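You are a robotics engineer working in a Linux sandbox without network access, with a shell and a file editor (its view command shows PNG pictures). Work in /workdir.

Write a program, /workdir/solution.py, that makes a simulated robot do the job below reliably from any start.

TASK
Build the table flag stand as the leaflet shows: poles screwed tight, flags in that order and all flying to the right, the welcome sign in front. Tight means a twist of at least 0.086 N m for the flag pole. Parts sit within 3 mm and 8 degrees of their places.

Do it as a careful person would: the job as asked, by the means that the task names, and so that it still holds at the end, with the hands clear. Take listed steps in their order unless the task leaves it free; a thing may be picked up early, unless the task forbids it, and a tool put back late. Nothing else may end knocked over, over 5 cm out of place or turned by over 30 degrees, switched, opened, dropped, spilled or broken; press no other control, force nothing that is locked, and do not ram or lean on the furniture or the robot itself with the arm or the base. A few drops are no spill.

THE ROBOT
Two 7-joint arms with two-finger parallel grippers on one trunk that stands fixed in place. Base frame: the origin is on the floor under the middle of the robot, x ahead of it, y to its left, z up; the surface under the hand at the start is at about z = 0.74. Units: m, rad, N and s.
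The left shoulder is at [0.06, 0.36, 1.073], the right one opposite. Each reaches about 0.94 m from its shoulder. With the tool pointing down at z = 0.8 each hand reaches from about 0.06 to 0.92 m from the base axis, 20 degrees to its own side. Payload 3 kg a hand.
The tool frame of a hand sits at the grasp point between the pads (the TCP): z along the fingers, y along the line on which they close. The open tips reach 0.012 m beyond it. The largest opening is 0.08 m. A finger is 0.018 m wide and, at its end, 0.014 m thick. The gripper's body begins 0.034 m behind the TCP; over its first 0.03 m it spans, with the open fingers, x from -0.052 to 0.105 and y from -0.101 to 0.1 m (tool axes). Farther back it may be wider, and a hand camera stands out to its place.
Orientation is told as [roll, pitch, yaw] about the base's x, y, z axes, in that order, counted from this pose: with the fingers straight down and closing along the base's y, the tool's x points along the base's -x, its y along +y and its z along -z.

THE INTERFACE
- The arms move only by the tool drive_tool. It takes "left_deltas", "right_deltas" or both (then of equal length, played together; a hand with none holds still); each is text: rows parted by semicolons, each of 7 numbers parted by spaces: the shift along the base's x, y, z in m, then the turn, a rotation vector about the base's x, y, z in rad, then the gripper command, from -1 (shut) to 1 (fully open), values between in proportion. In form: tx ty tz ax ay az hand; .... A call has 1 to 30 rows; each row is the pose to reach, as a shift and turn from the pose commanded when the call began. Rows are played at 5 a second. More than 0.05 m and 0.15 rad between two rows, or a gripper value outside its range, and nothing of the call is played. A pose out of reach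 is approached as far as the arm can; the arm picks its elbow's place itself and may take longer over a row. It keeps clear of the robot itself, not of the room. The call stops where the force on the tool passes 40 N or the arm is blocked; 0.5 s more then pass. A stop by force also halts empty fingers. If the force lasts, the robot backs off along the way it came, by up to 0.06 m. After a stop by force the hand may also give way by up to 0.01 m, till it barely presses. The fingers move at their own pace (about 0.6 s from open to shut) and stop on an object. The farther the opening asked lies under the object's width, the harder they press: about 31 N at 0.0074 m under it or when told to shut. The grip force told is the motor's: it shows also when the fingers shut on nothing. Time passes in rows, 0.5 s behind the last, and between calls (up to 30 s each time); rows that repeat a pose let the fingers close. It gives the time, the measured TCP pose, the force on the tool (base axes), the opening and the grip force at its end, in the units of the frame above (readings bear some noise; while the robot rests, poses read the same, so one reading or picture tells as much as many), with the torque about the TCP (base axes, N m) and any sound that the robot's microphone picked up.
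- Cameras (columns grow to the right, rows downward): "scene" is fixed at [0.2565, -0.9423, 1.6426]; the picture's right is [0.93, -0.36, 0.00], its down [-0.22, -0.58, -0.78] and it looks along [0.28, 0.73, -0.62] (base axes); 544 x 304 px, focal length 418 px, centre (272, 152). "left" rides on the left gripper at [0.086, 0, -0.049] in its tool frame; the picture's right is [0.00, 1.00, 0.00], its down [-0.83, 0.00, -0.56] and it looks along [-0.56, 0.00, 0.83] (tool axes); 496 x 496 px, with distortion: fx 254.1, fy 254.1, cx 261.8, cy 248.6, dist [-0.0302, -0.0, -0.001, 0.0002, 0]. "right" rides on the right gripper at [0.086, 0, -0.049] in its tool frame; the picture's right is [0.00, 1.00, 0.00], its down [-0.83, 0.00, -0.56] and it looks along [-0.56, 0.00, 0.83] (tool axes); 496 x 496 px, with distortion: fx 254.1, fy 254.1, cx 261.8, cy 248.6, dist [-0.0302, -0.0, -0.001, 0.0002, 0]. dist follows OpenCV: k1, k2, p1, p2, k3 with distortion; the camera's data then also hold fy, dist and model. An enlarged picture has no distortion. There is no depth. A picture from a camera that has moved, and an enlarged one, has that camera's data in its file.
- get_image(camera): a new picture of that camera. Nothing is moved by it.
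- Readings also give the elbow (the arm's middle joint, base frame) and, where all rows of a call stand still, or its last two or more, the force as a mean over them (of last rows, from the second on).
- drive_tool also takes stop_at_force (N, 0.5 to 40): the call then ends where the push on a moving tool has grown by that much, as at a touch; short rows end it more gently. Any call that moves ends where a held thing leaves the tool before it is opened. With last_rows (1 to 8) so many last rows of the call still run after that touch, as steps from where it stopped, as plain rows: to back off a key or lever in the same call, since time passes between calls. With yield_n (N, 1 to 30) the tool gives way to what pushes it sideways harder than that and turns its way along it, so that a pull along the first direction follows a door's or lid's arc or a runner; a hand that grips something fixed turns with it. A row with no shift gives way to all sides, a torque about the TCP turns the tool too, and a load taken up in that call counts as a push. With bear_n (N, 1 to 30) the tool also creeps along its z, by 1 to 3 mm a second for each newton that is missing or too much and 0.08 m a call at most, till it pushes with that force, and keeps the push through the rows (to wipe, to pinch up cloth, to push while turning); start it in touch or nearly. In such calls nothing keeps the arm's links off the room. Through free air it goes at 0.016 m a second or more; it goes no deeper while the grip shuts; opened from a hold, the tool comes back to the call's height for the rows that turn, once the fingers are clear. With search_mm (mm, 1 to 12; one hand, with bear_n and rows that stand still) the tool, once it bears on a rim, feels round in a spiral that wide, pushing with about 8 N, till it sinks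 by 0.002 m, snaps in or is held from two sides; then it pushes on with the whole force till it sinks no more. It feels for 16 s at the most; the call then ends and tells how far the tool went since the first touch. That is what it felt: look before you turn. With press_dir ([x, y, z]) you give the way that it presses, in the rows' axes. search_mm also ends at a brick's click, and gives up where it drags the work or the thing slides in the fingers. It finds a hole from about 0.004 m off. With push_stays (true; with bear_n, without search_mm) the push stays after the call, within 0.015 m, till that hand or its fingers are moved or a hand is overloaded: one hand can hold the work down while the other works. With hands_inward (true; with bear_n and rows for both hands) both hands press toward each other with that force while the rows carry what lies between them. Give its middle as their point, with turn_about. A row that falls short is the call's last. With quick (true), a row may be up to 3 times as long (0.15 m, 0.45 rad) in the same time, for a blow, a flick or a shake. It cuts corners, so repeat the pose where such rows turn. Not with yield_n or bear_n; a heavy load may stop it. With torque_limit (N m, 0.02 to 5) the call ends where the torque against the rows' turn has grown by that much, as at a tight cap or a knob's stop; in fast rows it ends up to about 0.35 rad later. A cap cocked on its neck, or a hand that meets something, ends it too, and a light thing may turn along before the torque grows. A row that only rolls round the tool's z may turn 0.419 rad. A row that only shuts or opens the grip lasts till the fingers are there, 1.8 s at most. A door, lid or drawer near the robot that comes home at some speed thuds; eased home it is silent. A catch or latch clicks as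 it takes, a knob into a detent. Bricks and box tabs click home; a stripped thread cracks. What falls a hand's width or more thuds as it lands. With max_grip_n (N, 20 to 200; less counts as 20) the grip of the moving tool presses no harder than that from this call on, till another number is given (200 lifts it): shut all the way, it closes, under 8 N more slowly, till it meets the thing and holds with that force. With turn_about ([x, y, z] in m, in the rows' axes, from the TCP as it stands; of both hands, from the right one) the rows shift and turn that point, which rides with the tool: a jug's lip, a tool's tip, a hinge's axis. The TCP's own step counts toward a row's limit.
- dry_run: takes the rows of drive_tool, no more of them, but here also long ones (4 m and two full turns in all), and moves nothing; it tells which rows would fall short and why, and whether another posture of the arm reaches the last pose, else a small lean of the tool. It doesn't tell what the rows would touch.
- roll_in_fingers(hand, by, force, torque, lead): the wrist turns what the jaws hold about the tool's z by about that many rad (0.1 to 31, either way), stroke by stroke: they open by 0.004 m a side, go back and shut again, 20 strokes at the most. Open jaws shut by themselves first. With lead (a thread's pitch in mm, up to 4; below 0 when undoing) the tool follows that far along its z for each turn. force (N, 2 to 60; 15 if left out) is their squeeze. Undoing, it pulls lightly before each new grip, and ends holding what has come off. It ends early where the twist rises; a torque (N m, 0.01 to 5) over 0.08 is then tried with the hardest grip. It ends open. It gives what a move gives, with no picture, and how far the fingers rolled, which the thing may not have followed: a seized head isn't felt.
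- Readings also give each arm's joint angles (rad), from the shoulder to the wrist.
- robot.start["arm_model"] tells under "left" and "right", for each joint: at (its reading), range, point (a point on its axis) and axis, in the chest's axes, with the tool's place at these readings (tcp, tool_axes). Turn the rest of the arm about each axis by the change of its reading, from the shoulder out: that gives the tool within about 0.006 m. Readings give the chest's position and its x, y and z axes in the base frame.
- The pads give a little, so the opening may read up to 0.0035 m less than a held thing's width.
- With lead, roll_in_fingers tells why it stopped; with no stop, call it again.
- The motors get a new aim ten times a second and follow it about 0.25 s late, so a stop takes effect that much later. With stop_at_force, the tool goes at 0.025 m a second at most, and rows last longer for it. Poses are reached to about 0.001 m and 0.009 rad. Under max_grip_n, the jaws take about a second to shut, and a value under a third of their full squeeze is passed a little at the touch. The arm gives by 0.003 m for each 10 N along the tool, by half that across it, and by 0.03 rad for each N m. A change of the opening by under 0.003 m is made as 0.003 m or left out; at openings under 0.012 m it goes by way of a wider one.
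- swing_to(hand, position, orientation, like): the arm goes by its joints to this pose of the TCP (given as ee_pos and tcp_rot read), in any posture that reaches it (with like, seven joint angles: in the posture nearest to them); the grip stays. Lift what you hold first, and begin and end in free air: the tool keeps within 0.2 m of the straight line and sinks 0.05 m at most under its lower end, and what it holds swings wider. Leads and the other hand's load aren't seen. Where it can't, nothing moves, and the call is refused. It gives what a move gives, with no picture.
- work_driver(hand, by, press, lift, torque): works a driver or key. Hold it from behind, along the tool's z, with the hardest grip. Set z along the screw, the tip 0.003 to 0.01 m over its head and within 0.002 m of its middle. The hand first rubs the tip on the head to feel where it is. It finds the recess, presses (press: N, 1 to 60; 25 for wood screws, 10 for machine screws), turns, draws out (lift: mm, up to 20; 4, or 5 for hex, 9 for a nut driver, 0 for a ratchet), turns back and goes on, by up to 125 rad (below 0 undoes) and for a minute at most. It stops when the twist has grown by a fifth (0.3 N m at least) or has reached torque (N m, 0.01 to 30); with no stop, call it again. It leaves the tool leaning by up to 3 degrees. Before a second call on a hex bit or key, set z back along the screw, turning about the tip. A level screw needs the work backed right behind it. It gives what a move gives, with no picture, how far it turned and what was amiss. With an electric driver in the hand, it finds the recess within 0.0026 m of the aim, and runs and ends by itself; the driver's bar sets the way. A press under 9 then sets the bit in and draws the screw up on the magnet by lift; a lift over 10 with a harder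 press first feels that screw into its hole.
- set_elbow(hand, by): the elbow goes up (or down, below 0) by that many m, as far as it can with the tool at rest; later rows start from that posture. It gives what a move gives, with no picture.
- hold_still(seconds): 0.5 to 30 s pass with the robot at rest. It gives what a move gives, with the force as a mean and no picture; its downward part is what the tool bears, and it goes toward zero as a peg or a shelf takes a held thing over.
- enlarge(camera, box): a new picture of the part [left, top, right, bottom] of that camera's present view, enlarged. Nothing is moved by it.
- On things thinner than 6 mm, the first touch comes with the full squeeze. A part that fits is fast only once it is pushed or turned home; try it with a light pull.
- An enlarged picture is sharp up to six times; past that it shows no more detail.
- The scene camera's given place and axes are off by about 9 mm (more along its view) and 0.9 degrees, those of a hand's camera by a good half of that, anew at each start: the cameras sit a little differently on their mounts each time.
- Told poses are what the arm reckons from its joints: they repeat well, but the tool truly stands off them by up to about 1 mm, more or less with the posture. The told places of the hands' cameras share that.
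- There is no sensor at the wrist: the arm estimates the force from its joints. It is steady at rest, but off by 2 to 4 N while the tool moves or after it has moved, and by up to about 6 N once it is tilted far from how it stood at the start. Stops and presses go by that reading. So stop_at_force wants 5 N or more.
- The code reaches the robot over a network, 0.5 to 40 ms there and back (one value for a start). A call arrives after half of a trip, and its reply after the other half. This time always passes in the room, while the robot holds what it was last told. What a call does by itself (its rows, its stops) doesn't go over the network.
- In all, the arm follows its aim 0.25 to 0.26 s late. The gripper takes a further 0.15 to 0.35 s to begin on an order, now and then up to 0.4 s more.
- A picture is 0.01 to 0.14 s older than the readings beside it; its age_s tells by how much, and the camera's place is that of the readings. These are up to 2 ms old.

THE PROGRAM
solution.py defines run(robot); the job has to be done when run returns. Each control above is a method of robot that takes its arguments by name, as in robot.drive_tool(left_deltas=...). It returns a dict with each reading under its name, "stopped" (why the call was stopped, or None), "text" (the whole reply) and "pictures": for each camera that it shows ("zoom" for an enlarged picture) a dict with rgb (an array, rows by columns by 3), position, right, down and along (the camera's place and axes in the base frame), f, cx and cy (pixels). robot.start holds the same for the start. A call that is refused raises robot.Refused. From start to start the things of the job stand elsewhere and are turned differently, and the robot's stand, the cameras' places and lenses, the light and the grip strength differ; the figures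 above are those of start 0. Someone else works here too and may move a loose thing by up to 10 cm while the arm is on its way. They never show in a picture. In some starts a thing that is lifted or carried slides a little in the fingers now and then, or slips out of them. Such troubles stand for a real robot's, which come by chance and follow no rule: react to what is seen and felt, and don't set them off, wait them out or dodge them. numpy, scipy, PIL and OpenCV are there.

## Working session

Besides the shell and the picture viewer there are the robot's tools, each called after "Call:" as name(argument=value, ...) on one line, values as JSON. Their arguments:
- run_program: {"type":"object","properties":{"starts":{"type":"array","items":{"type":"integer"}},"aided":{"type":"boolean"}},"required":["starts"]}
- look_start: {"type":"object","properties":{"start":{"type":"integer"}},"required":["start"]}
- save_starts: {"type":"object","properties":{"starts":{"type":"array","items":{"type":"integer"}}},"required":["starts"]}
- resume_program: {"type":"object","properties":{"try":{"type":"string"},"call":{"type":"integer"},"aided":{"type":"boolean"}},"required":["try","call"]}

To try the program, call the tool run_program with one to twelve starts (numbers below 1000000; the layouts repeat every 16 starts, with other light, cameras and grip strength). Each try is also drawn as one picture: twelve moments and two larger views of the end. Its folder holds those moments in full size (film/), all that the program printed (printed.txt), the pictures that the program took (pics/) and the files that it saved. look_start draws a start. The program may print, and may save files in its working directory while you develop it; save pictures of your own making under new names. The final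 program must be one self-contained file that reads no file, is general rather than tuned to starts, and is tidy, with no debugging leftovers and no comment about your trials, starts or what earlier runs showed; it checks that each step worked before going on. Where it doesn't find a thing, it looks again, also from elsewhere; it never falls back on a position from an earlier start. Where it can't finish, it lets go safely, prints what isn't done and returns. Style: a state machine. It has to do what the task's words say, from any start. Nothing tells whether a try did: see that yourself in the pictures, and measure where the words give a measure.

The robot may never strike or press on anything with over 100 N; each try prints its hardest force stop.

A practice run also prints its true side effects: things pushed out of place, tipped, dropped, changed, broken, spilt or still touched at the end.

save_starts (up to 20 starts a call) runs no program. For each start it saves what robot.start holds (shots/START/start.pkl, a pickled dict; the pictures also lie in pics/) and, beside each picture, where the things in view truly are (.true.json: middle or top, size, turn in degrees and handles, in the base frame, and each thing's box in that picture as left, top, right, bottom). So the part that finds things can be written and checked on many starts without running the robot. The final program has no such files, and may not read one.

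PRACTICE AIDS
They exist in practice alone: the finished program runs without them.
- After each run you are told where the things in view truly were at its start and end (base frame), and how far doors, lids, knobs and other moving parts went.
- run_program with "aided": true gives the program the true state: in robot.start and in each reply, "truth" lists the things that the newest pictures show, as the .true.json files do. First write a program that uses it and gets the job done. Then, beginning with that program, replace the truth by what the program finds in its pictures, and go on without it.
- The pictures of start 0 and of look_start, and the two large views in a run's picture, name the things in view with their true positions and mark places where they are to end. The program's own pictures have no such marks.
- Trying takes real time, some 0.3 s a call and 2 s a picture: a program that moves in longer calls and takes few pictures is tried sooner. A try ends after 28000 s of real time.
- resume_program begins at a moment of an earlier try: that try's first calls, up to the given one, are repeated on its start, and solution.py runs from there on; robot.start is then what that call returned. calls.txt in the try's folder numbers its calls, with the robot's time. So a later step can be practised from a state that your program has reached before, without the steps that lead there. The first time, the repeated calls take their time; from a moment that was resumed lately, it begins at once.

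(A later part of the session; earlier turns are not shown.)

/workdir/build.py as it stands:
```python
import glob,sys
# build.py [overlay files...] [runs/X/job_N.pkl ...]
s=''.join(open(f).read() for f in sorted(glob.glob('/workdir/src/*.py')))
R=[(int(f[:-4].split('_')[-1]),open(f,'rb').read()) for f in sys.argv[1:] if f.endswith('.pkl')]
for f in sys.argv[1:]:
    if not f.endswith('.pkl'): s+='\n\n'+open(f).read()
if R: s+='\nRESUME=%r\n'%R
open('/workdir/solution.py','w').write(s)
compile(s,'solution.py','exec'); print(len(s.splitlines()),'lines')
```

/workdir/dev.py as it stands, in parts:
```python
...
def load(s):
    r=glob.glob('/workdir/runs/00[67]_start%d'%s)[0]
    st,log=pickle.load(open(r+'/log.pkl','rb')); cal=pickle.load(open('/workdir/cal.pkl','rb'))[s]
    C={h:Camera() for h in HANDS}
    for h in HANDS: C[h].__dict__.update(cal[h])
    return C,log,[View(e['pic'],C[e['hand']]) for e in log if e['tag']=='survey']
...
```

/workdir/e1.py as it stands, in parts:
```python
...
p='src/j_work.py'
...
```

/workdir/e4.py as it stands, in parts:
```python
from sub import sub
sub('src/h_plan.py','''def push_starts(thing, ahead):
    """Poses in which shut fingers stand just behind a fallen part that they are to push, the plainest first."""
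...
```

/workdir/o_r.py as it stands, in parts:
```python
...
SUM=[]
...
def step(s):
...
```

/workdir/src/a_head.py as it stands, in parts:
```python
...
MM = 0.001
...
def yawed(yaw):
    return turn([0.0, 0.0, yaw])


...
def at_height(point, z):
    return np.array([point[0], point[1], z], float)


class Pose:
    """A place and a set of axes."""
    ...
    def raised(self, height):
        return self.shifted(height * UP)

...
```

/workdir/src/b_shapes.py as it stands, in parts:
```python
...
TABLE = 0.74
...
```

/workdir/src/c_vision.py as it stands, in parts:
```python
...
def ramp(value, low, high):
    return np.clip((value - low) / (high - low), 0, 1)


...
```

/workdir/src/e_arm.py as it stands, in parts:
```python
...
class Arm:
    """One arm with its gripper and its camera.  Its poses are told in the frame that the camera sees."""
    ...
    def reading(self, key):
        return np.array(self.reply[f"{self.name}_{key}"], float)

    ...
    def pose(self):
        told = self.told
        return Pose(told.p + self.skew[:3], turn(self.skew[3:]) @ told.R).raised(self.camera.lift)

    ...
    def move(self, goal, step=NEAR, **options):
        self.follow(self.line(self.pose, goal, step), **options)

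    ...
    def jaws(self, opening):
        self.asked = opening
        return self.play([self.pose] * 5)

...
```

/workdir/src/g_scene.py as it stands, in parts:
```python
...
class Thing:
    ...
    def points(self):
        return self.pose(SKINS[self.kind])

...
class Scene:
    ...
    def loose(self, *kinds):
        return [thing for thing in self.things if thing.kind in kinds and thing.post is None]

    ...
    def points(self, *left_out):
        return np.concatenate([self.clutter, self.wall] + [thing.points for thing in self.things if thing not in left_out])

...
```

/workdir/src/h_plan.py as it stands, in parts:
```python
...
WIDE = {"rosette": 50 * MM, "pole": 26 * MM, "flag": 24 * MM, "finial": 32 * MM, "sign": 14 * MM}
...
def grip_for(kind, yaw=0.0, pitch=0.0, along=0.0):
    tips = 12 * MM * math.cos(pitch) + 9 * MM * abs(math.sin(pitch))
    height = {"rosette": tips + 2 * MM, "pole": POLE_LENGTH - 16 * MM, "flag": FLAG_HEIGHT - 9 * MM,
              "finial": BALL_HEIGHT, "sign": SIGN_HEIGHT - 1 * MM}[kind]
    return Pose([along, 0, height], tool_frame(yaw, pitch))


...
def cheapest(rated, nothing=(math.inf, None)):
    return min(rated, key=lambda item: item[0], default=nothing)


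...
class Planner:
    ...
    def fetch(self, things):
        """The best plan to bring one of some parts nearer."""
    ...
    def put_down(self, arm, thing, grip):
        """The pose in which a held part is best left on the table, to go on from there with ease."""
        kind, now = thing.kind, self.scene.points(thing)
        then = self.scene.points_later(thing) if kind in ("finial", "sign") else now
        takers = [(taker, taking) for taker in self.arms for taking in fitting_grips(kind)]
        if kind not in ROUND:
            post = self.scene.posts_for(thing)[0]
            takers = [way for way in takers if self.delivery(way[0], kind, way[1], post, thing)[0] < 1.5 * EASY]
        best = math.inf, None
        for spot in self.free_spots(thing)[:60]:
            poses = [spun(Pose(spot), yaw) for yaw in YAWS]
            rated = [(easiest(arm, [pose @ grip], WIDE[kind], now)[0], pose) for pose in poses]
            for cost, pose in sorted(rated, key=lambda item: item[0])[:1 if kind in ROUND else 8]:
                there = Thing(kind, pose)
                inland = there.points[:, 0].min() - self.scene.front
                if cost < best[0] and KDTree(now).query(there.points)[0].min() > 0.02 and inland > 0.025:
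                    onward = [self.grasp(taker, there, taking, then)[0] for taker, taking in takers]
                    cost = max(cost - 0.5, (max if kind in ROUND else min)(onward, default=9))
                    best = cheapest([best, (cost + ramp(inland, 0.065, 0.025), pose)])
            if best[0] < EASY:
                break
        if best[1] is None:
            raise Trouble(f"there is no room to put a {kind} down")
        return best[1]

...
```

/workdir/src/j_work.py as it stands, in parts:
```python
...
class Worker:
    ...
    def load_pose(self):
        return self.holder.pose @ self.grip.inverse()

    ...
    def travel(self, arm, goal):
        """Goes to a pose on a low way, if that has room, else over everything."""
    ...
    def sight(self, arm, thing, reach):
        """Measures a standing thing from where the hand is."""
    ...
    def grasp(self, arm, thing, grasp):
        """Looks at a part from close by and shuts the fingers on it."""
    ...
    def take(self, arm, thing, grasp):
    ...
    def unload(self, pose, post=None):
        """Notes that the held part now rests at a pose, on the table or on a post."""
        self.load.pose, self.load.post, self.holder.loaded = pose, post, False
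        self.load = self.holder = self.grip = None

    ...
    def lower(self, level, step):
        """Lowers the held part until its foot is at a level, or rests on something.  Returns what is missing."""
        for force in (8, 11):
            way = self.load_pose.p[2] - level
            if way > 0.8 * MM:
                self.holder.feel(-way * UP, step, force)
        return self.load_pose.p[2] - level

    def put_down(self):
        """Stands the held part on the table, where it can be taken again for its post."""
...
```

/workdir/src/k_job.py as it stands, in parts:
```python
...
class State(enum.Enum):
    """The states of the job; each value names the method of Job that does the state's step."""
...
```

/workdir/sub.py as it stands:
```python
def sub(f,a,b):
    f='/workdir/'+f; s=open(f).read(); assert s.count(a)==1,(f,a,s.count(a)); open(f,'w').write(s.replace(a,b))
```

Call:
run_program(starts=[67,45,39,35])

```text
start 67: the program ran to its end; ended at 171 s after 99 calls; force stops 0; side effects: none; picture: runs/049_start67/film.png
truly, at the start (base frame, m): weighted flag base middle [0.565, 0.05, 0.764], turned -90.0 degrees; rosette middle [0.479, -0.007, 0.744], turned -11.0 degrees; table flag middle [0.825, -0.207, 0.784], turned -92.0 degrees; ball finial middle [0.491, -0.393, 0.755], turned -67.0 degrees; rosette middle [0.456, 0.049, 0.744], turned -82.0 degrees; table flag middle [0.785, -0.206, 0.784], turned -92.0 degrees; ball finial middle [0.69, -0.054, 0.755], turned -81.0 degrees; rosette middle [0.719, 0.189, 0.744], turned 124.0 degrees; table flag middle [0.745, -0.204, 0.784], turned -92.0 degrees; ball finial middle [0.789, -0.348, 0.755], turned 88.0 degrees; rosette middle [0.736, -0.018, 0.744],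 turned -161.0 degrees; table flag middle [0.705, -0.203, 0.784], turned -92.0 degrees; ball finial middle [0.603, -0.361, 0.755], turned 157.0 degrees; welcome sign middle [0.66, -0.206, 0.764], turned -92.0 degrees; flag pole middle [0.729, 0.387, 0.839], turned 62.0 degrees; flag pole middle [0.791, 0.354, 0.839], turned 62.0 degrees
truly, at the end (base frame, m): weighted flag base middle [0.565, 0.05, 0.764], turned -90.0 degrees; rosette middle [0.479, -0.007, 0.744], turned -11.0 degrees; table flag middle [0.825, -0.207, 0.784], turned -92.0 degrees; rosette middle [0.456, 0.05, 0.744], turned -82.0 degrees; table flag middle [0.785, -0.206, 0.784], turned -92.0 degrees; ball finial middle [0.69, -0.054, 0.755], turned -81.0 degrees; rosette middle [0.719, 0.189, 0.744], turned 124.0 degrees; table flag middle [0.745, -0.204, 0.784], turned -92.0 degrees; rosette middle [0.736, -0.018, 0.744], turned -161.0 degrees; table flag middle [0.705, -0.203, 0.784], turned -92.0 degrees; welcome sign middle [0.429, -0.002, 0.746], turned -84.0 degrees; flag pole middle [0.729, 0.387, 0.839], turned 62.0 degrees; flag pole middle [0.791, 0.354, 0.839], turned 62.0 degrees; flag pole middle [0.697, 0.325, 0.839], turned 62.0 degrees; flag pole middle [0.759, 0.292, 0.839], turned 62.0 degrees; flag holder middle [0.742, -0.21, 0.761], turned -92.0 degrees
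                                                                                                                                                                                                                                                                                                                                                                                                                                                                                                                                                                                                                                                                                                                                                                                                                                                                                                                                                                                                                                                                                                                                                                                                                                                                                                                                                                                                                                                                                                                                                                                                                                                                                                                                                                                                                                                                                                                                                                                                                                                                                                                                                                                                                                                                                                                                                                                                                                                                                                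                                                           
SUM 99 0 w358 toppled in trial 0 push 0

start 45: the program ran to its end; ended at 456 s after 293 calls; force stops 0; side effects: none; picture: runs/049_start45/film.png
truly, at the start (base frame, m): weighted flag base middle [0.618, 0.259, 0.764], turned -93.0 degrees; rosette middle [0.725, 0.423, 0.744], turned 137.0 degrees; table flag middle [0.819, -0.022, 0.784], turned -93.0 degrees; ball finial middle [0.822, -0.178, 0.755], turned -148.0 degrees; rosette middle [0.866, 0.374, 0.744], turned -171.0 degrees; table flag middle [0.779, -0.02, 0.784], turned -93.0 degrees; ball finial middle [0.75, 0.095, 0.755], turned -85.0 degrees; rosette middle [0.746, 0.147, 0.744], turned -1.0 degrees; table flag middle [0.739, -0.018, 0.784], turned -93.0 degrees; ball finial middle [0.877, 0.224, 0.755], turned 119.0 degrees; rosette middle [0.78, 0.283, 0.744], turned -136.0 degrees; table flag middle [0.699, -0.016, 0.784], turned -93.0 degrees; ball finial middle [0.535, 0.084, 0.755], turned -11.0 degrees; welcome sign middle [0.653, -0.02, 0.764], turned -93.0 degrees; flag pole middle [0.564, 0.603, 0.839], turned 101.0 degrees; flag pole middle [0.633, 0.617, 0.839], turned 101.0 degrees
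truly, at the end (base frame, m): weighted flag base middle [0.618, 0.259, 0.764], turned -93.0 degrees; rosette middle [0.725, 0.423, 0.744], turned 137.0 degrees; table flag middle [0.819, -0.022, 0.784], turned -93.0 degrees; ball finial middle [0.822, -0.178, 0.755], turned -148.0 degrees; rosette middle [0.866, 0.374, 0.744], turned -171.0 degrees; table flag middle [0.779, -0.02, 0.784], turned -93.0 degrees; ball finial middle [0.75, 0.095, 0.755], turned -85.0 degrees; rosette middle [0.746, 0.147, 0.744], turned -1.0 degrees; table flag middle [0.739, -0.018, 0.784], turned -93.0 degrees; ball finial middle [0.877, 0.224, 0.755], turned 119.0 degrees; rosette middle [0.78, 0.283, 0.744], turned -136.0 degrees; table flag middle [0.699, -0.016, 0.784], turned -93.0 degrees; ball finial middle [0.535, 0.084, 0.755], turned -11.0 degrees; welcome sign middle [0.463, 0.003, 0.741], turned -88.0 degrees; flag pole middle [0.564, 0.603, 0.839], turned 101.0 degrees; flag pole middle [0.633, 0.617, 0.839], turned 101.0 degrees
                                                                                                                                                                                                                                                                                                                                                                                                                                                                                                                                                                                                                                                                                                                                                                                                                                                                                                                                                                                                                                                                                                                                                                                                                                                                                                                                                                                                          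                                                                                                                                                                                                                                                                                                                                                                                                                                                                                                                                                                                                                                                                                                                                                                                                                                                                                                                                                                                                                                                                                                                                            
SUM 293 0 w845 toppled in trial 11 push -1.5

start 39: the program ran to its end; ended at 469 s after 299 calls; force stops 0; side effects: none; picture: runs/049_start39/film.png
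truly, at the start (base frame, m): weighted flag base middle [0.623, 0.214, 0.764], turned -89.0 degrees; rosette middle [0.572, 0.587, 0.744], turned -50.0 degrees; table flag middle [0.858, -0.062, 0.784], turned -88.0 degrees; ball finial middle [0.565, -0.147, 0.755], turned -61.0 degrees; rosette middle [0.718, 0.198, 0.744], turned -115.0 degrees; table flag middle [0.818, -0.064, 0.784], turned -88.0 degrees; ball finial middle [0.543, 0.006, 0.755], turned 44.0 degrees; rosette middle [0.813, 0.128, 0.744], turned 60.0 degrees; table flag middle [0.778, -0.065, 0.784], turned -88.0 degrees; ball finial middle [0.638, -0.05, 0.755], turned 146.0 degrees; rosette middle [0.494, 0.375, 0.744], turned 93.0 degrees; table flag middle [0.738, -0.067, 0.784], turned -88.0 degrees; ball finial middle [0.777, -0.205, 0.755], turned -171.0 degrees; welcome sign middle [0.693, -0.074, 0.764], turned -88.0 degrees; flag pole middle [0.655, 0.525, 0.839], turned 90.0 degrees; flag pole middle [0.725, 0.525, 0.839], turned 90.0 degrees
truly, at the end (base frame, m): weighted flag base middle [0.623, 0.214, 0.764], turned -89.0 degrees; rosette middle [0.572, 0.587, 0.744], turned -50.0 degrees; table flag middle [0.858, -0.062, 0.784], turned -88.0 degrees; ball finial middle [0.565, -0.147, 0.755], turned -61.0 degrees; rosette middle [0.718, 0.198, 0.744], turned -115.0 degrees; table flag middle [0.818, -0.064, 0.784], turned -88.0 degrees; ball finial middle [0.543, 0.006, 0.755], turned 44.0 degrees; rosette middle [0.813, 0.128, 0.744], turned 60.0 degrees; table flag middle [0.778, -0.065, 0.784], turned -88.0 degrees; ball finial middle [0.638, -0.05, 0.755], turned 146.0 degrees; rosette middle [0.494, 0.375, 0.744], turned 93.0 degrees; table flag middle [0.738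, -0.067, 0.784], turned -88.0 degrees; ball finial middle [0.777, -0.205, 0.755], turned -171.0 degrees; welcome sign middle [0.467, 0.002, 0.741], turned -89.0 degrees; flag pole middle [0.655, 0.525, 0.839], turned 90.0 degrees; flag pole middle [0.725, 0.525, 0.839], turned 90.0 degrees
                                                                                                                                                                                                                                                                                                                                                                                                                                                                                                                                                                                                                                                                                                                                                                                                                                                                                                                                                                                                                                                                                                                                                                                                                                                                                                                                                                                                                                                                                                                                                                                                                                                                                                                                                                                                                                                                                                                                                                                                                                                                                                                                                                                            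                                                                                                                                                                                                                                                                                                                                                          
SUM 299 0 w863 toppled in trial 11 push -1.5

start 35: the program ran to its end; ended at 427 s after 276 calls; force stops 0; side effects: none; picture: runs/049_start35/film.png
truly, at the start (base frame, m): weighted flag base middle [0.565, 0.05, 0.764], turned -90.0 degrees; rosette middle [0.479, -0.007, 0.744], turned -11.0 degrees; table flag middle [0.825, -0.207, 0.784], turned -92.0 degrees; ball finial middle [0.491, -0.393, 0.755], turned -67.0 degrees; rosette middle [0.456, 0.049, 0.744], turned -82.0 degrees; table flag middle [0.785, -0.206, 0.784], turned -92.0 degrees; ball finial middle [0.69, -0.054, 0.755], turned -81.0 degrees; rosette middle [0.719, 0.189, 0.744], turned 124.0 degrees; table flag middle [0.745, -0.204, 0.784], turned -92.0 degrees; ball finial middle [0.789, -0.348, 0.755], turned 88.0 degrees; rosette middle [0.736, -0.018, 0.744], turned -161.0 degrees; table flag middle [0.705, -0.203, 0.784], turned -92.0 degrees; ball finial middle [0.603, -0.361, 0.755], turned 157.0 degrees; welcome sign middle [0.66, -0.206, 0.764], turned -92.0 degrees; flag pole middle [0.729, 0.387, 0.839], turned 62.0 degrees; flag pole middle [0.791, 0.354, 0.839], turned 62.0 degrees
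truly, at the end (base frame, m): weighted flag base middle [0.565, 0.05, 0.764], turned -90.0 degrees; rosette middle [0.479, -0.007, 0.744], turned -11.0 degrees; table flag middle [0.825, -0.207, 0.784], turned -92.0 degrees; rosette middle [0.456, 0.049, 0.744], turned -82.0 degrees; table flag middle [0.785, -0.206, 0.784], turned -92.0 degrees; ball finial middle [0.69, -0.054, 0.755], turned -81.0 degrees; rosette middle [0.719, 0.189, 0.744], turned 124.0 degrees; table flag middle [0.745, -0.204, 0.784], turned -92.0 degrees; rosette middle [0.736, -0.018, 0.744], turned -161.0 degrees; table flag middle [0.705, -0.203, 0.784], turned -92.0 degrees; welcome sign middle [0.43, -0.088, 0.741], turned -89.0 degrees; flag pole middle [0.729, 0.387, 0.839], turned 62.0 degrees; flag pole middle [0.791, 0.354, 0.839], turned 62.0 degrees; flag pole middle [0.697, 0.325, 0.839], turned 62.0 degrees; flag pole middle [0.759, 0.292, 0.839], turned 62.0 degrees; flag holder middle [0.742, -0.21, 0.761], turned -92.0 degrees
                                                                                                                                                                                                                                                                                                                                                                                                                                                                                                                                                                                                                                                                                                                                                                                                                                                                                                                                                                                                                                                                                                                                                                                                                                                                                                                                                                                                                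                                                                                                                                                                                                                                                                                                                                                                                                                                                                                                                                                                                                                                                                                                                                                                                                                                                                                                                                                                                                                                                                                                                                       
SUM 276 0 w799 toppled in trial 10 push 1.5
```

```bash
cd /workdir; for s in 67 45 39 35; do echo == $s; grep -v "^ *$" runs/049_start$s/printed.txt | grep "^trial" | tr '\n' ';'; echo; grep -v "^ *$" runs/049_start$s/printed.txt | tail -7 | cut -c1-200; tail -14 runs/049_start$s/calls.txt | cut -c1-200; done
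```

```text
== 67
trial 0 True 0 0 [-4.3 -1.3  5.9];
== 78 LAY_OUT t121 w264
  #84 drive r n5 {'stop_at_force': 9} p[659.9, -207.0, 784.9] F[-2.1, 0.1, -0.1] T[-0.16, -0.13, 0.17] op14.3 g0  
  #89 drive r n16 {'stop_at_force': 8} p[410.4, 0.2, 784.1] F[-3.0, 1.6, -1.0] T[-0.25, -0.29, 0.17] op2.2 g30  
  #90 drive r n7 {'stop_at_force': 8} p[409.9, -0.0, 779.0] F[-2.8, -0.1, 2.5] T[-0.14, -0.32, 0.08] op2.2 g29  
  #91 drive r n2 {'stop_at_force': 11} p[410.3, 0.1, 779.0] F[-4.3, -1.3, 5.9] T[-0.17, -0.28, 0.05] op2.2 g29  
trial 0 True 0 0 [-4.3 -1.3  5.9]
SUM 99 0 w358 toppled in trial 0 push 0
86 146.6 s drive_tool
87 147.9 s drive_tool
88 153.4 s drive_tool
89 157.1 s drive_tool
90 159.0 s drive_tool
91 159.9 s drive_tool
92 161.8 s drive_tool
93 163.5 s drive_tool
94 165.0 s drive_tool
95 166.6 s drive_tool
96 168.4 s drive_tool
97 170.3 s drive_tool
98 171.3 s drive_tool
99 171.3 s enlarge
== 45
trial 0 True 0 0 [1.1 1.3 6.5];trial 1 True 1.5 25 [1.1 1.  7.4];trial 2 True -1.5 15 [-1.8 -0.1  6.9];trial 3 True 0 15 [-1.1 -1.6  7.2];trial 4 True 1.5 15 [ 2.3 -0.9  6.3];trial 5 True -1.5 15 [-3.1  0.6  6.1];trial 6 True 0 15 [-0.3  0.5  1.8];trial 7 True 1.5 15 [ 1.5 -0.7  4.9];trial 8 True -1.5 15 [-0.4 -0.3  6.8];trial 9 True 0 25 [-0.2 -2.1  4.9];trial 10 True 1.5 25 [ 1.3 -2.9  7.1];trial 11 True -1.5 25 [-1.1 -0.3  7.7];
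trial 10 True 1.5 25 [ 1.3 -2.9  7.1]
  #279 drive r n5 {'stop_at_force': 9} p[442.8, 1.7, 779.1] F[1.0, -0.1, -1.5] T[-0.3, 0.21, 0.12] op13.7 g0  
  #282 drive r n8 {'stop_at_force': 8} p[442.8, 2.1, 784.2] F[-0.2, 0.6, -0.5] T[-0.14, -0.08, 0.14] op2.3 g23  
  #283 drive r n7 {'stop_at_force': 8} p[443.1, 2.3, 779.2] F[-0.3, -1.0, 3.3] T[-0.05, 0.12, 0.26] op2.3 g22  
  #284 drive r n2 {'stop_at_force': 11} p[443.1, 2.4, 779.2] F[0.3, -1.1, 7.6] T[-0.08, 0.09, 0.27] op2.3 g23  
trial 11 True -1.5 25 [-1.1 -0.3  7.7]
SUM 293 0 w845 toppled in trial 11 push -1.5
280 436.5 s drive_tool
281 437.8 s drive_tool
282 439.9 s drive_tool
283 441.8 s drive_tool
284 442.7 s drive_tool
285 443.9 s drive_tool
286 445.8 s drive_tool
287 447.7 s drive_tool
288 449.2 s drive_tool
289 450.8 s drive_tool
290 452.7 s drive_tool
291 454.6 s drive_tool
292 455.5 s drive_tool
293 455.5 s enlarge
== 39
trial 0 True 0 0 [-3.4 -3.2  6.1];trial 1 True 1.5 15 [ 0.2 -1.4  6.1];trial 2 True -1.5 25 [-2.3 -2.4  8. ];trial 3 True 0 25 [-1.7 -2.9  4.6];trial 4 True 1.5 25 [1.  0.1 5.4];trial 5 True -1.5 25 [-5.5 -3.1  7.5];trial 6 True 0 15 [-2.2 -1.   5.8];trial 7 True 1.5 15 [-0.1 -4.1  7.1];trial 8 True -1.5 25 [-2.5 -0.2  5.2];trial 9 True 0 15 [ 0.8 -0.8  3.8];trial 10 True 1.5 25 [-0.3 -3.2  9.5];trial 11 True -1.5 25 [-3.4  1.6  8.1];
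trial 10 True 1.5 25 [-0.3 -3.2  9.5]
  #285 drive r n5 {'stop_at_force': 9} p[448.1, 0.8, 779.5] F[-1.9, 0.1, -0.5] T[0.01, -0.09, -0.1] op14.3 g0  
  #288 drive r n8 {'stop_at_force': 8} p[448.2, 1.2, 784.8] F[-1.7, 1.3, -0.1] T[-0.24, -0.12, -0.03] op2.4 g32  
  #289 drive r n7 {'stop_at_force': 8} p[448.0, 0.8, 779.4] F[-1.5, 0.9, 3.0] T[-0.2, -0.08, -0.12] op2.4 g32  
  #290 drive r n2 {'stop_at_force': 11} p[448.3, 0.9, 779.4] F[-2.7, 0.2, 8.3] T[-0.23, -0.03, -0.13] op2.4 g32  
trial 11 True -1.5 25 [-3.4  1.6  8.1]
SUM 299 0 w863 toppled in trial 11 push -1.5
286 450.4 s drive_tool
287 451.8 s drive_tool
288 453.9 s drive_tool
289 455.9 s drive_tool
290 456.8 s drive_tool
291 457.9 s drive_tool
292 459.9 s drive_tool
293 461.6 s drive_tool
294 463.1 s drive_tool
295 464.7 s drive_tool
296 466.4 s drive_tool
297 468.3 s drive_tool
298 469.3 s drive_tool
299 469.3 s enlarge
== 35
trial 0 True 0 0 [-1.1 -0.1  7.3];trial 1 True 1.5 15 [ 1.1 -0.4  5.2];trial 2 True -1.5 15 [-1.6  1.   4.4];trial 3 True 0 15 [-3.   0.6  7.9];trial 4 True 1.5 25 [-0.7  1.3  5.6];trial 5 True -1.5 15 [-3.9  1.8  8. ];trial 6 True 0 25 [-1.4  0.7  5.9];trial 7 True 1.5 15 [-0.1  2.1  2.9];trial 8 True -1.5 25 [-2.6  2.3  7.1];trial 9 True 0 15 [-3.  -0.5  8. ];trial 10 True 1.5 25 [1.7 0.4 9.1];
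trial 9 True 0 15 [-3.  -0.5  8. ]
  #262 drive r n5 {'stop_at_force': 9} p[412.0, -88.4, 779.6] F[-0.5, 1.2, 0.6] T[-0.12, 0.11, -0.01] op13.9 g0  
  #265 drive r n8 {'stop_at_force': 8} p[412.2, -88.3, 785.2] F[-0.3, 0.6, -0.3] T[-0.24, 0.16, -0.01] op2.4 g28  
  #266 drive r n8 {'stop_at_force': 8} p[413.2, -88.6, 779.4] F[-0.1, 0.6, 3.7] T[-0.24, 0.24, 0.01] op2.4 g28  
  #267 drive r n2 {'stop_at_force': 11} p[413.3, -88.6, 779.3] F[0.1, -0.2, 9.2] T[-0.26, 0.22, 0.02] op2.4 g28  
trial 10 True 1.5 25 [1.7 0.4 9.1]
SUM 276 0 w799 toppled in trial 10 push 1.5
263 407.5 s drive_tool
264 408.8 s drive_tool
265 410.9 s drive_tool
266 413.0 s drive_tool
267 413.9 s drive_tool
268 415.0 s drive_tool
269 416.9 s drive_tool
270 418.9 s drive_tool
271 420.4 s drive_tool
272 421.9 s drive_tool
273 423.8 s drive_tool
274 425.7 s drive_tool
275 426.6 s drive_tool
276 426.6 s enlarge
```

```bash
cd /workdir; for d in runs/046_* runs/045_*; do echo $d $(grep -h "^== .* \(TAKE\|PICK_UP\|PUSH\) .* sign " $d/printed.txt | awk '{printf "%s:%s:%s:%s:%s:tilt%s | ", $2,$3,$7,$8,$9,$(NF)}'); done; cat src/g_scene.py | sed -n 1,168p
```

```text
runs/046_start50 646:TAKE:4:right:1.9:tilt0 |
runs/046_start52 221:TAKE:None:right:2.0:tilt0 | 638:TAKE:4:left:1.6:tilt0 |
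runs/046_start54 642:TAKE:None:right:2.0:tilt25 | 665:TAKE:4:left:1.4:tilt0 |
runs/046_start56 726:TAKE:None:right:2.0:tilt25 | 749:TAKE:4:left:1.5:tilt0 |
runs/046_start58 844:TAKE:None:right:0.7:tilt0 | 867:TAKE:4:left:2.4:tilt0 | 987:TAKE:4:right:2.1:tilt0 |
runs/046_start59 600:TAKE:None:right:1.4:tilt25 | 624:TAKE:4:left:1.4:tilt0 |
runs/046_start60 660:TAKE:4:left:1.5:tilt0 |
runs/046_start61 682:TAKE:None:right:1.6:tilt0 | 709:TAKE:4:left:1.3:tilt0 |
runs/046_start62 565:TAKE:4:left:1.4:tilt0 |
runs/046_start63
runs/046_start64 225:TAKE:None:right:2.0:tilt0 | 748:TAKE:4:left:1.4:tilt0 |
runs/046_start67 589:TAKE:None:right:2.0:tilt25 | 655:PICK_UP:None:left:3.1:tiltw36 | 694:TAKE:4:right:1.6:tilt0 |
runs/045_start32 332:TAKE:None:right:2.0:tilt0 | 850:TAKE:4:left:1.4:tilt0 | 901:PICK_UP:None:right:2.3:tiltw36 | 942:TAKE:4:right:1.4:tilt0 |
runs/045_start33 808:TAKE:4:right:2.9:tilt0 |
runs/045_start35 575:TAKE:None:right:2.0:tilt25 | 596:TAKE:4:left:1.5:tilt0 |
runs/045_start37 694:TAKE:None:right:1.4:tilt25 | 715:TAKE:4:right:2.1:tilt0 |
runs/045_start39 640:TAKE:4:right:2.9:tilt0 | 718:PICK_UP:None:left:2.6:tiltw36 | 756:TAKE:4:left:1.4:tilt0 |
runs/045_start41 673:TAKE:4:right:2.5:tilt0 |
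runs/045_start42
runs/045_start43
runs/045_start44 645:TAKE:4:left:1.5:tilt0 | 717:TAKE:4:left:3.4:tilt0 | 792:TAKE:4:left:4.3:tilt0 | 901:TAKE:4:left:3.5:tilt0 |
runs/045_start45 623:TAKE:None:right:1.5:tilt15 | 687:PICK_UP:None:left:2.3:tiltw36 | 723:TAKE:4:right:1.6:tilt0 |
runs/045_start46 547:TAKE:4:left:1.4:tilt0 |
runs/045_start47 601:TAKE:None:right:1.8:tilt25 | 620:TAKE:4:right:1.4:tilt0 |


# ------------------------------------------------------------------ what stands where

SHAPES = {"base": BASE, "block": BLOCK, "rack": RACK, "stud": STUD, "peg": PEG,
          "rosette": ROSETTE, "pole": POLE, "flag": FLAG, "finial": FINIAL, "sign": SIGN}
FIXTURES = ("base", "block", "rack")
STEPS = ("rosette", "pole", "flag", "finial", "sign")      # in the leaflet's order
ROUND = ("rosette", "pole", "finial")
SKINS = {kind: skin(shape, (10 if kind in FIXTURES else 6) * MM) for kind, shape in SHAPES.items()}

# Heights over the base's top: where a part's foot ends up, and the top of what it goes onto.
FINIAL_DEPTH = 12 * MM
SEATS = {"stud": 0.0, "rosette": 0.0, "pole": ROSETTE_HEIGHT, "flag": ROSETTE_HEIGHT + SHOULDER_HEIGHT,
         "finial": ROSETTE_HEIGHT + POLE_LENGTH - FINIAL_DEPTH}
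ENTRIES = {"rosette": STUD_HEIGHT, "pole": STUD_HEIGHT, "flag": ROSETTE_HEIGHT + POLE_LENGTH,
           "finial": ROSETTE_HEIGHT + POLE_LENGTH}
POSTS = range(len(STUD_PLACES))
SLOT_POST = len(STUD_PLACES)


class Thing:
    """Something on the table, with the pose that it was last seen in."""

    def __init__(self, kind, pose, colour=None, post=None):
        self.kind, self.pose, self.colour = kind, pose, colour
        self.post = post        # once it is mounted: the number of its stud from the left, or SLOT_POST
        self.fetched = False    # whether it has been brought nearer
        self.done = False       # whether it has been found to sit as it should
        self.spun = 0.0         # how far a pole has been spun on its thread
        self.mends = 0          # how often it has been taken hold of again on its post
        self.pushes = 0         # how often it has been pushed since it fell
        self.doubts = 0         # how often in a row it has been missed at its pose

    @property
    def shape(self):
        return SHAPES[self.kind]

    @property
    def pieces(self):
        return [self.pose(piece) for piece in self.shape]

    @property
    def points(self):
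        return self.pose(SKINS[self.kind])

    @property
    def corners(self):
        return np.concatenate(self.pieces)

    @property
    def top(self):
        return self.corners[:, 2].max()

    @property
    def standing(self):
        return self.pose.R[2, 2] > 0.99

    def covers(self, points):
        """Whether points lie over a fixture."""
        own = self.pose.inverse()(points)[..., :2]
        return np.all((own > self.shape[0].min(0)[:2]) & (own < self.shape[0].max(0)[:2]), axis=-1)

    @property
    def feature(self):
        """What sets it off from its background."""
        return likeness(FLAG_TINTS[self.colour]) if self.colour else steel if self.kind == "sign" else brass

    @property
    def golden(self):
        return self.kind in ("stud", "rosette", "pole", "finial") or self.colour == "yellow"


class Scene:
    def __init__(self):
        self.things = []
        self.clutter = np.zeros((0, 3))
        self.wall = np.zeros((0, 3))
        self.front = 0.0        # the near edge of the part of the table that is in use

    def find(self, kind, post=None):
        return next((thing for thing in self.things if (thing.kind, thing.post) == (kind, post)), None)

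    def loose(self, *kinds):
        return [thing for thing in self.things if thing.kind in kinds and thing.post is None]

    def at_hand(self, *kinds):
        """The loose parts that are known to stand upright."""
        return [part for part in self.loose(*kinds) if part.standing and not part.doubts]

    def fallen(self):
        return [part for part in self.loose(*STEPS) if not part.standing and not part.doubts]

    def mounted(self, kind):
        return [thing for thing in self.things if thing.kind == kind and thing.post is not None]

    def on_post(self, post):
        return [thing for thing in self.things if thing.post == post]

    def shift_post(self, post, shift):
        """Moves a post with all that is on it, and lays the base under the posts anew."""
        for thing in self.on_post(post):
            thing.pose = thing.pose.shifted(at_height(shift, 0))
        studs = np.array([self.find("stud", post).pose.p for post in POSTS])
        along = STUD_PLACES[:, 0] @ studs
        axes = yawed(math.atan2(along[1], along[0]))
        self.find("base").pose = Pose(studs.mean(0) - axes @ STUD_PLACES.mean(0), axes)

    def move_fixture(self, fixture, pose):
        """Moves a base, block or rack with all that stands on it."""
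        shift = pose @ fixture.pose.inverse()
        for thing in [thing for thing in self.things if thing.kind not in FIXTURES and fixture.covers(thing.pose.p)] + [fixture]:
            thing.pose, thing.doubts = shift @ thing.pose, 0

    def empty_posts(self, kind):
        return [post for post in ([SLOT_POST] if kind == "sign" else POSTS) if not self.find(kind, post)]

    def posts_for(self, part):
        """The empty posts that a part may go to, from the right."""
        return [post for post in self.empty_posts(part.kind)[::-1] if part.kind != "flag" or FLAG_ORDER[post] == part.colour]

    def post_under(self, part):
        """The empty post that a part stands on or over, if any."""
        return next((post for post in self.posts_for(part) if part.kind == self.step and part.pose.R[2, 2] > 0.9
                     and flat_distance(part.pose.p, self.seat(part.kind, post).p) < 4 * MM), None)

    def grounded(self, part):
        """A part's pose, set onto the floor if it stands near one; a pole over the block is in a hole, which hides its foot."""
        block, place = self.find("block"), part.pose.p
        if part.kind == "pole" and part.standing and block.covers(place):
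            return Pose(at_height(min(block.pose(BLOCK_HOLES), key=lambda hole: flat_distance(hole, place)), BLOCK_FLOOR))
        gap = self.floor(place) - place[2]
        return part.pose.raised(gap) if part.standing and abs(gap) < 7 * MM else part.pose

    def peg_under(self, part):
        return next((peg for peg in self.loose("peg") if part.standing and flat_distance(part.pose.p, peg.pose.p) < 6 * MM), None)

    @property
    def step(self):
        """The kind of part whose turn it is; None when all are done."""
        return next((kind for kind in STEPS if self.empty_posts(kind) or not all(part.done for part in self.mounted(kind))), None)

    def seat(self, kind, post):
        """The pose that a part is to end in."""
        if kind == "sign":
            return self.slot.raised(-SLOT_DEPTH)
        return Pose(at_height(self.find("stud", post).pose.p, BASE_TOP + SEATS[kind]), self.find("base").pose.R)

    def floor(self, point):
        """The height of the table or the fixture that is under a point."""
        return max([TABLE] + [fixture.top for fixture in self.loose(*FIXTURES) if fixture.covers(point)])

    def laid(self, kind, pose):
        """A part as it would rest on what is under its middle."""
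        part = Thing(kind, pose)
        return Thing(kind, pose.raised(self.floor(part.points.mean(0)) - part.corners[:, 2].min()))

    @property
    def slot(self):
        return self.find("base").pose @ Pose(SLOT_PLACE)

    def points(self, *left_out):
        return np.concatenate([self.clutter, self.wall] + [thing.points for thing in self.things if thing not in left_out])

    def points_later(self, thing):
        """The points that will be there once the poles stand on the base and it is this thing's turn."""
        stand = [self.seat(kind, post)(SKINS[kind]) for kind in ("pole", "flag", "finial") for post in POSTS]
        return np.concatenate([self.points(thing, *self.loose(*STEPS[:STEPS.index(thing.kind)]))] + stand)
```

```bash
cd /workdir; cat > o_z.py <<'E'
def main(job):
    while job.state is not State.CHOOSE: job.state=job.step()
    sign=job.scene.loose('sign')[0]; rng=np.random.default_rng(int(abs(sign.pose.p[1])*1e4))
    plan=job.planner.fetch([sign]); job.take(plan.arm,sign,plan.grasp); arm=plan.arm
    over=job.planner.put_down(arm,sign,job.grip).raised(0.035); job.travel(arm,over@job.grip)
    for k in range(24):
        if job.lower(TABLE+5*MM,2*MM)<2*MM: job.lower(TABLE-1.5*MM,Arm.CREEP)
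        job.unload(Pose(at_height(job.load_pose.p,TABLE),yawed(job.load_pose.yaw)))
        held=arm.opening; ops=[]
        for o in (held+5.5*MM,3.8*MM,7.2*MM,WIDE['sign']):
            arm.jaws(o); ops.append((round(arm.opening*1000,1),float(arm.reading('grasp_force'))))
        print('trial',k,round(math.degrees(arm.pose.lean)),ops)
        arm.move(arm.pose.raised(0.055),10*MM)
        try: job.sight(arm,sign,8*MM)
        except Trouble: SUM.append('toppled in trial %d %s'%(k,ops)); return
        opts=[g for g in (grip_for('sign',y,p).raised(4*MM) for y in (0,math.pi) for p in np.radians([15,25,-15,-25])) if job.planner.grasp(arm,sign,g,job.scene.points(sign))[0]<4 and (sign.pose@g).R[:,1]@arm.pose.R[:,1]>0]
        g=opts[rng.integers(len(opts))]; job.take(arm,sign,sign.pose@g)
    SUM.append('no topple')
E
python build.py o_log.py o_r.py o_z.py
```

```text
2871 lines
```

Call:
run_program(starts=[67,45,39])

```text
start 67: the program ran to its end; ended at 741 s after 477 calls; force stops 0; side effects: flag sign is still touched; picture: runs/050_start67/film.png
truly, at the start (base frame, m): weighted flag base middle [0.565, 0.05, 0.764], turned -90.0 degrees; rosette middle [0.479, -0.007, 0.744], turned -11.0 degrees; table flag middle [0.825, -0.207, 0.784], turned -92.0 degrees; ball finial middle [0.491, -0.393, 0.755], turned -67.0 degrees; rosette middle [0.456, 0.049, 0.744], turned -82.0 degrees; table flag middle [0.785, -0.206, 0.784], turned -92.0 degrees; ball finial middle [0.69, -0.054, 0.755], turned -81.0 degrees; rosette middle [0.719, 0.189, 0.744], turned 124.0 degrees; table flag middle [0.745, -0.204, 0.784], turned -92.0 degrees; ball finial middle [0.789, -0.348, 0.755], turned 88.0 degrees; rosette middle [0.736, -0.018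, 0.744], turned -161.0 degrees; table flag middle [0.705, -0.203, 0.784], turned -92.0 degrees; ball finial middle [0.603, -0.361, 0.755], turned 157.0 degrees; welcome sign middle [0.66, -0.206, 0.764], turned -92.0 degrees; flag pole middle [0.729, 0.387, 0.839], turned 62.0 degrees; flag pole middle [0.791, 0.354, 0.839], turned 62.0 degrees
truly, at the end (base frame, m): weighted flag base middle [0.565, 0.05, 0.764], turned -90.0 degrees; rosette middle [0.479, -0.007, 0.744], turned -11.0 degrees; table flag middle [0.825, -0.207, 0.784], turned -92.0 degrees; rosette middle [0.456, 0.049, 0.744], turned -82.0 degrees; table flag middle [0.785, -0.206, 0.784], turned -92.0 degrees; ball finial middle [0.69, -0.054, 0.755], turned -81.0 degrees; rosette middle [0.719, 0.189, 0.744], turned 124.0 degrees; table flag middle [0.745, -0.204, 0.784], turned -92.0 degrees; rosette middle [0.736, -0.018, 0.744], turned -161.0 degrees; table flag middle [0.705, -0.203, 0.784], turned -92.0 degrees; welcome sign middle [0.413, -0.09, 0.778], turned -85.0 degrees; flag pole middle [0.729, 0.387, 0.839], turned 62.0 degrees; flag pole middle [0.791, 0.354, 0.839], turned 62.0 degrees; flag pole middle [0.697, 0.325, 0.839], turned 62.0 degrees; flag pole middle [0.759, 0.292, 0.839], turned 62.0 degrees; flag holder middle [0.742, -0.21, 0.761], turned -92.0 degrees
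                                                                                                                                                                                                                                                                                                                                                                                                                                                                                                                                                                                                                                                                                                                                                                                                                                                                                                                                                                                                                                                                                                                                                                                                                                                                                                                                                                                                                                                                                                                                                                                                                                                                                                                                                                                                                                                                                                                                                                                                                                                                                                                                                                                                                                                                                                                                                                                                                                                                                                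                                                                         
SUM 477 0 w1198 no topple

start 45: the program ran to its end; ended at 339 s after 209 calls; force stops 0; side effects: none; picture: runs/050_start45/film.png
truly, at the start (base frame, m): weighted flag base middle [0.618, 0.259, 0.764], turned -93.0 degrees; rosette middle [0.725, 0.423, 0.744], turned 137.0 degrees; table flag middle [0.819, -0.022, 0.784], turned -93.0 degrees; ball finial middle [0.822, -0.178, 0.755], turned -148.0 degrees; rosette middle [0.866, 0.374, 0.744], turned -171.0 degrees; table flag middle [0.779, -0.02, 0.784], turned -93.0 degrees; ball finial middle [0.75, 0.095, 0.755], turned -85.0 degrees; rosette middle [0.746, 0.147, 0.744], turned -1.0 degrees; table flag middle [0.739, -0.018, 0.784], turned -93.0 degrees; ball finial middle [0.877, 0.224, 0.755], turned 119.0 degrees; rosette middle [0.78, 0.283, 0.744], turned -136.0 degrees; table flag middle [0.699, -0.016, 0.784], turned -93.0 degrees; ball finial middle [0.535, 0.084, 0.755], turned -11.0 degrees; welcome sign middle [0.653, -0.02, 0.764], turned -93.0 degrees; flag pole middle [0.564, 0.603, 0.839], turned 101.0 degrees; flag pole middle [0.633, 0.617, 0.839], turned 101.0 degrees
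truly, at the end (base frame, m): weighted flag base middle [0.618, 0.259, 0.764], turned -93.0 degrees; rosette middle [0.725, 0.423, 0.744], turned 137.0 degrees; table flag middle [0.819, -0.022, 0.784], turned -93.0 degrees; ball finial middle [0.822, -0.178, 0.755], turned -148.0 degrees; rosette middle [0.866, 0.374, 0.744], turned -171.0 degrees; table flag middle [0.779, -0.02, 0.784], turned -93.0 degrees; ball finial middle [0.75, 0.095, 0.755], turned -85.0 degrees; rosette middle [0.746, 0.147, 0.744], turned -1.0 degrees; table flag middle [0.739, -0.018, 0.784], turned -93.0 degrees; ball finial middle [0.877, 0.224, 0.755], turned 119.0 degrees; rosette middle [0.78, 0.283, 0.744], turned -136.0 degrees; table flag middle [0.699, -0.016, 0.784], turned -93.0 degrees; ball finial middle [0.535, 0.084, 0.755], turned -11.0 degrees; welcome sign middle [0.459, -0.001, 0.741], turned -91.0 degrees; flag pole middle [0.564, 0.603, 0.839], turned 101.0 degrees; flag pole middle [0.633, 0.617, 0.839], turned 101.0 degrees
                                                                                                                                                                                                                                                                                                                                                                                                                                                                                                                                                                                                                                                                                                                                                                                                                                                                                                                                                                                                                                                                                                                                                                                                                                                                                                                                                                                                         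                                                                                                                                                                                                                                                                                                                                                                                                                                                                                                                                                                                                                                                                                                                                                                                                                                                                                                                                                                                                                                                                                                      
SUM 209 0 w571 toppled in trial 7 [(8.7, 0.0), (3.0, 0.0), (6.5, 0.0), (14.4, 0.1)]

start 39: the program ran to its end; ended at 225 s after 129 calls; force stops 0; side effects: none; picture: runs/050_start39/film.png
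truly, at the start (base frame, m): weighted flag base middle [0.623, 0.214, 0.764], turned -89.0 degrees; rosette middle [0.572, 0.587, 0.744], turned -50.0 degrees; table flag middle [0.858, -0.062, 0.784], turned -88.0 degrees; ball finial middle [0.565, -0.147, 0.755], turned -61.0 degrees; rosette middle [0.718, 0.198, 0.744], turned -115.0 degrees; table flag middle [0.818, -0.064, 0.784], turned -88.0 degrees; ball finial middle [0.543, 0.006, 0.755], turned 44.0 degrees; rosette middle [0.813, 0.128, 0.744], turned 60.0 degrees; table flag middle [0.778, -0.065, 0.784], turned -88.0 degrees; ball finial middle [0.638, -0.05, 0.755], turned 146.0 degrees; rosette middle [0.494, 0.375, 0.744], turned 93.0 degrees; table flag middle [0.738, -0.067, 0.784], turned -88.0 degrees; ball finial middle [0.777, -0.205, 0.755], turned -171.0 degrees; welcome sign middle [0.693, -0.074, 0.764], turned -88.0 degrees; flag pole middle [0.655, 0.525, 0.839], turned 90.0 degrees; flag pole middle [0.725, 0.525, 0.839], turned 90.0 degrees
truly, at the end (base frame, m): weighted flag base middle [0.623, 0.214, 0.764], turned -89.0 degrees; rosette middle [0.572, 0.587, 0.744], turned -50.0 degrees; table flag middle [0.858, -0.062, 0.784], turned -88.0 degrees; ball finial middle [0.565, -0.147, 0.755], turned -61.0 degrees; rosette middle [0.718, 0.198, 0.744], turned -115.0 degrees; table flag middle [0.818, -0.064, 0.784], turned -88.0 degrees; ball finial middle [0.543, 0.006, 0.755], turned 44.0 degrees; rosette middle [0.813, 0.128, 0.744], turned 60.0 degrees; table flag middle [0.778, -0.065, 0.784], turned -88.0 degrees; ball finial middle [0.638, -0.05, 0.755], turned 146.0 degrees; rosette middle [0.494, 0.375, 0.744], turned 93.0 degrees; table flag middle [0.738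, -0.067, 0.784], turned -88.0 degrees; ball finial middle [0.777, -0.205, 0.755], turned -171.0 degrees; welcome sign middle [0.46, 0.0, 0.741], turned -89.0 degrees; flag pole middle [0.655, 0.525, 0.839], turned 90.0 degrees; flag pole middle [0.725, 0.525, 0.839], turned 90.0 degrees
                                                                                                                                                                                                                                                                                                                                                                                                                                                                                                                                                                                                                                                                                                                                                                                                                                                                                                                                                                                                                                                                                                                                                                                                                                                                                                                                                                                                                                                                                                                                                                                                                                                                                                                                                                                                                                                                                                                                                                                                                                                                                                                                                                                               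                                                                                                                                                                                                                                                                                                                
SUM 129 0 w380 toppled in trial 2 [(8.8, 0.0), (3.2, 0.0), (6.3, 0.1), (14.3, 0.2)]
```

```bash
cd /workdir; for s in 67 45 39; do grep "^trial" runs/050_start$s/printed.txt | awk '{printf "%s/%s%s ", $3,$6,$7}'; echo; done; python - <<'E'
import json,glob
for f in sorted(glob.glob('shots/0/pics/*.true.json'))[:1]:
    T=json.load(open(f))
    T=T if isinstance(T,list) else T.get('things',T)
    for t in T:
        if 'sign' in str(t.get('name')): print(t)
E
```

```text
0/(4.8,0.1), 15/(4.4,0.1), 15/(4.6,0.0), 25/(4.4,0.1), 25/(3.6,0.1), 15/(4.6,0.1), 25/(3.2,0.0), 15/(4.8,0.1), 25/(3.4,0.1), 15/(4.8,0.0), 25/(3.6,0.1), 25/(3.2,0.0), 25/(3.6,0.0), 25/(3.6,0.0), 25/(3.6,0.0), 25/(3.2,0.0), 15/(4.8,0.1), 25/(3.6,0.0), 25/(3.6,0.1), 25/(3.2,0.2), 25/(3.2,0.0), 15/(4.8,0.0), 25/(4.4,0.2), 15/(4.1,0.0), 
0/(3.4,0.1), 15/(3.0,0.1), 25/(3.4,0.0), 25/(3.4,0.0), 15/(3.4,0.0), 25/(3.0,0.0), 25/(3.8,0.0), 15/(3.0,0.0), 
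0/(4.6,0.1), 15/(3.2,0.5), 25/(3.2,0.0), 
{'name': 'welcome sign', 'centre': [0.729, -0.104, 0.764], 'size': [0.12, 0.003, 0.036], 'yaw': -98.0, 'tilt': 0, 'foot_top_z': [0.746, 0.782]}
```

```bash
cd /workdir; grep -n "def ramp" -A4 src/*.py; python - <<'E'
from sub import sub
sub('src/h_plan.py','''                inland = there.points[:, 0].min() - self.scene.front
                if cost < best[0] and KDTree(now).query(there.points)[0].min() > 0.02 and inland > 0.025:
''','''                inland, room = there.points[:, 0].min() - self.scene.front, KDTree(now).query(there.points)[0].min()
                if cost < best[0] and room > 0.02 and inland > 0.025:
''')
sub('src/h_plan.py','''                    best = cheapest([best, (cost + ramp(inland, 0.065, 0.025), pose)])
''','''                    cramped = ramp(room, 0.045, 0.02) if kind == "sign" else 0.0    # it may fall over
                    best = cheapest([best, (cost + cramped + ramp(inland, 0.065, 0.025), pose)])
''')
E
python build.py o_log.py o_r.py; cat t40.py t56.py t54.py
```

```text
src/c_vision.py:83:def ramp(value, low, high):
src/c_vision.py-84-    return np.clip((value - low) / (high - low), 0, 1)
src/c_vision.py-85-
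src/c_vision.py-86-
src/c_vision.py-87-def brass(a, b, light):
2852 lines
from t16 import *
class R: start={}; Refused=KeyError
def job(f):
    j=undump(pickle.load(open(f,'rb')),R)
    for t in j.scene.things: t.__dict__={**Thing('pole',None).__dict__,**t.__dict__}
    return j
def show(sc,arms,kinds=None,always=False):
    P=Planner(sc,arms)
    for t in sc.fallen():
        if kinds and t.kind not in kinds: continue
        t0=time.time(); p=P.rescue(t); t1=time.time()
        print(t.kind,t.colour or '',t.points.mean(0),'lean %.0f'%math.degrees(t.pose.lean),'cost %.1f %.1fs'%(p.cost,t1-t0),end=' ')
        if p.arm: g=t.pose.inverse()@p.grasp; print(p.arm.name,g.p*1000,g.R[:,2],'w%.0f'%(p.width*1000),'tilt %.0f'%math.degrees(p.grasp.lean),stands(g),end=' ')
        if p.cost>6 or always:
            d=P.push(t); print('| push %.1f %.1fs'%(d.cost,time.time()-t1),*((d.arm.name,d.grasp.p*1000,(d.end.p-d.grasp.p)*1000,'tilt %.0f'%math.degrees(d.grasp.lean)) if d.arm else ()),end='')
        print()
if __name__=='__main__':
    for f in ('040_start1/job_132','040_start5/job_131','040_start5/job_236','040_start7/job_231'):
        j=job('runs/%s.pkl'%f); print(f,end=' '); show(j.scene,j.arms)
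    arms=[Arm(R,h) for h in HANDS]
    for s,sc in undump(pickle.load(open('v/fallen.pkl','rb'))):
        if s in(0,5,14): print(s); show(sc,arms,('flag','sign'))
from t50 import *
def scenes():
    if not os.path.exists('v/scenes16.pkl'):
        out={}
        for s in range(16):
            fs=sorted(glob.glob('runs/044_start%d/job_0[6-9]?.pkl'%(s+16)))+sorted(glob.glob('runs/040_start%d/job_0[6-9]?.pkl'%s))+sorted(glob.glob('runs/036_start%d/job_0[6-9]?.pkl'%s))
            js=[j for j in map(job,fs) if all(a.camera.calibrated for a in j.arms) and not j.load]
            if js: out[s]=js[0].scene; continue
            C,log,views=load(s); j=Job(R); j.views=views
            for a in j.arms: a.camera=C[a.name]
            j.find_fixtures(); j.find_small_parts(); j.find_clutter(); out[s]=j.scene
        pickle.dump(dump(out),open('v/scenes16.pkl','wb'))
    return undump(pickle.load(open('v/scenes16.pkl','rb')))
if __name__=='__main__':
    for s,sc in scenes().items():
        b=sc.find('base').pose; print(s,b.p,round(math.degrees(b.yaw)),'rack',sc.find('rack').pose.p,round(math.degrees(sc.find('rack').pose.yaw)),'block',sc.find('block').pose.p)
from t50 import *
def why(arm,poses,opening,points):
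    o=[]
    for pose in poses:
        near = points[np.linalg.norm(points - pose.p, axis=1) < 0.2]
        o.append((box_gap(pose, finger_boxes(opening), near),box_gap(pose, BODY_BOXES, near),link_gap(arm, pose, points[points[:, 2] > TABLE + 0.05]),arm.slack(pose),-arm.slack(pose),-abs(arm.twist(pose)[1]),-abs(arm.wrung(pose))))
    m=np.min(o,0); return 'fing %.0f body %.0f link %.0f slack %.0f..%.0f twist %.1f wrung %.1f'%(*(m[:4]*1000),-m[4]*1000,-m[5],-m[6])
if __name__=='__main__':
  j=job('runs/044_start30/job_530.pkl'); sc=j.scene; pole=j.plan.thing
  point, points = pole.pose.p + (SHOULDER_HEIGHT - 12 * MM) * UP, sc.points(pole)
  for arm in j.arms:
    for side in np.radians(np.arange(-120, 121, 15)):
      stroke = [Pose(point, tool_frame(arm.azimuth(point) + side - angle, -1.1)) for angle in np.arange(0, 0.41, 0.05)]
      poses=stroke[::4] + column(arm, withdrawn(stroke[0], 0.06))
      print(arm.name,round(math.degrees(side)),'%.1f'%effort(arm,poses,30*MM,points),why(arm,poses,30*MM,points))
  for t in sc.things:
    if t.kind not in('stud','peg'): print(t.kind,t.colour,t.post,t.pose.p,round(math.degrees(t.pose.yaw)))
```

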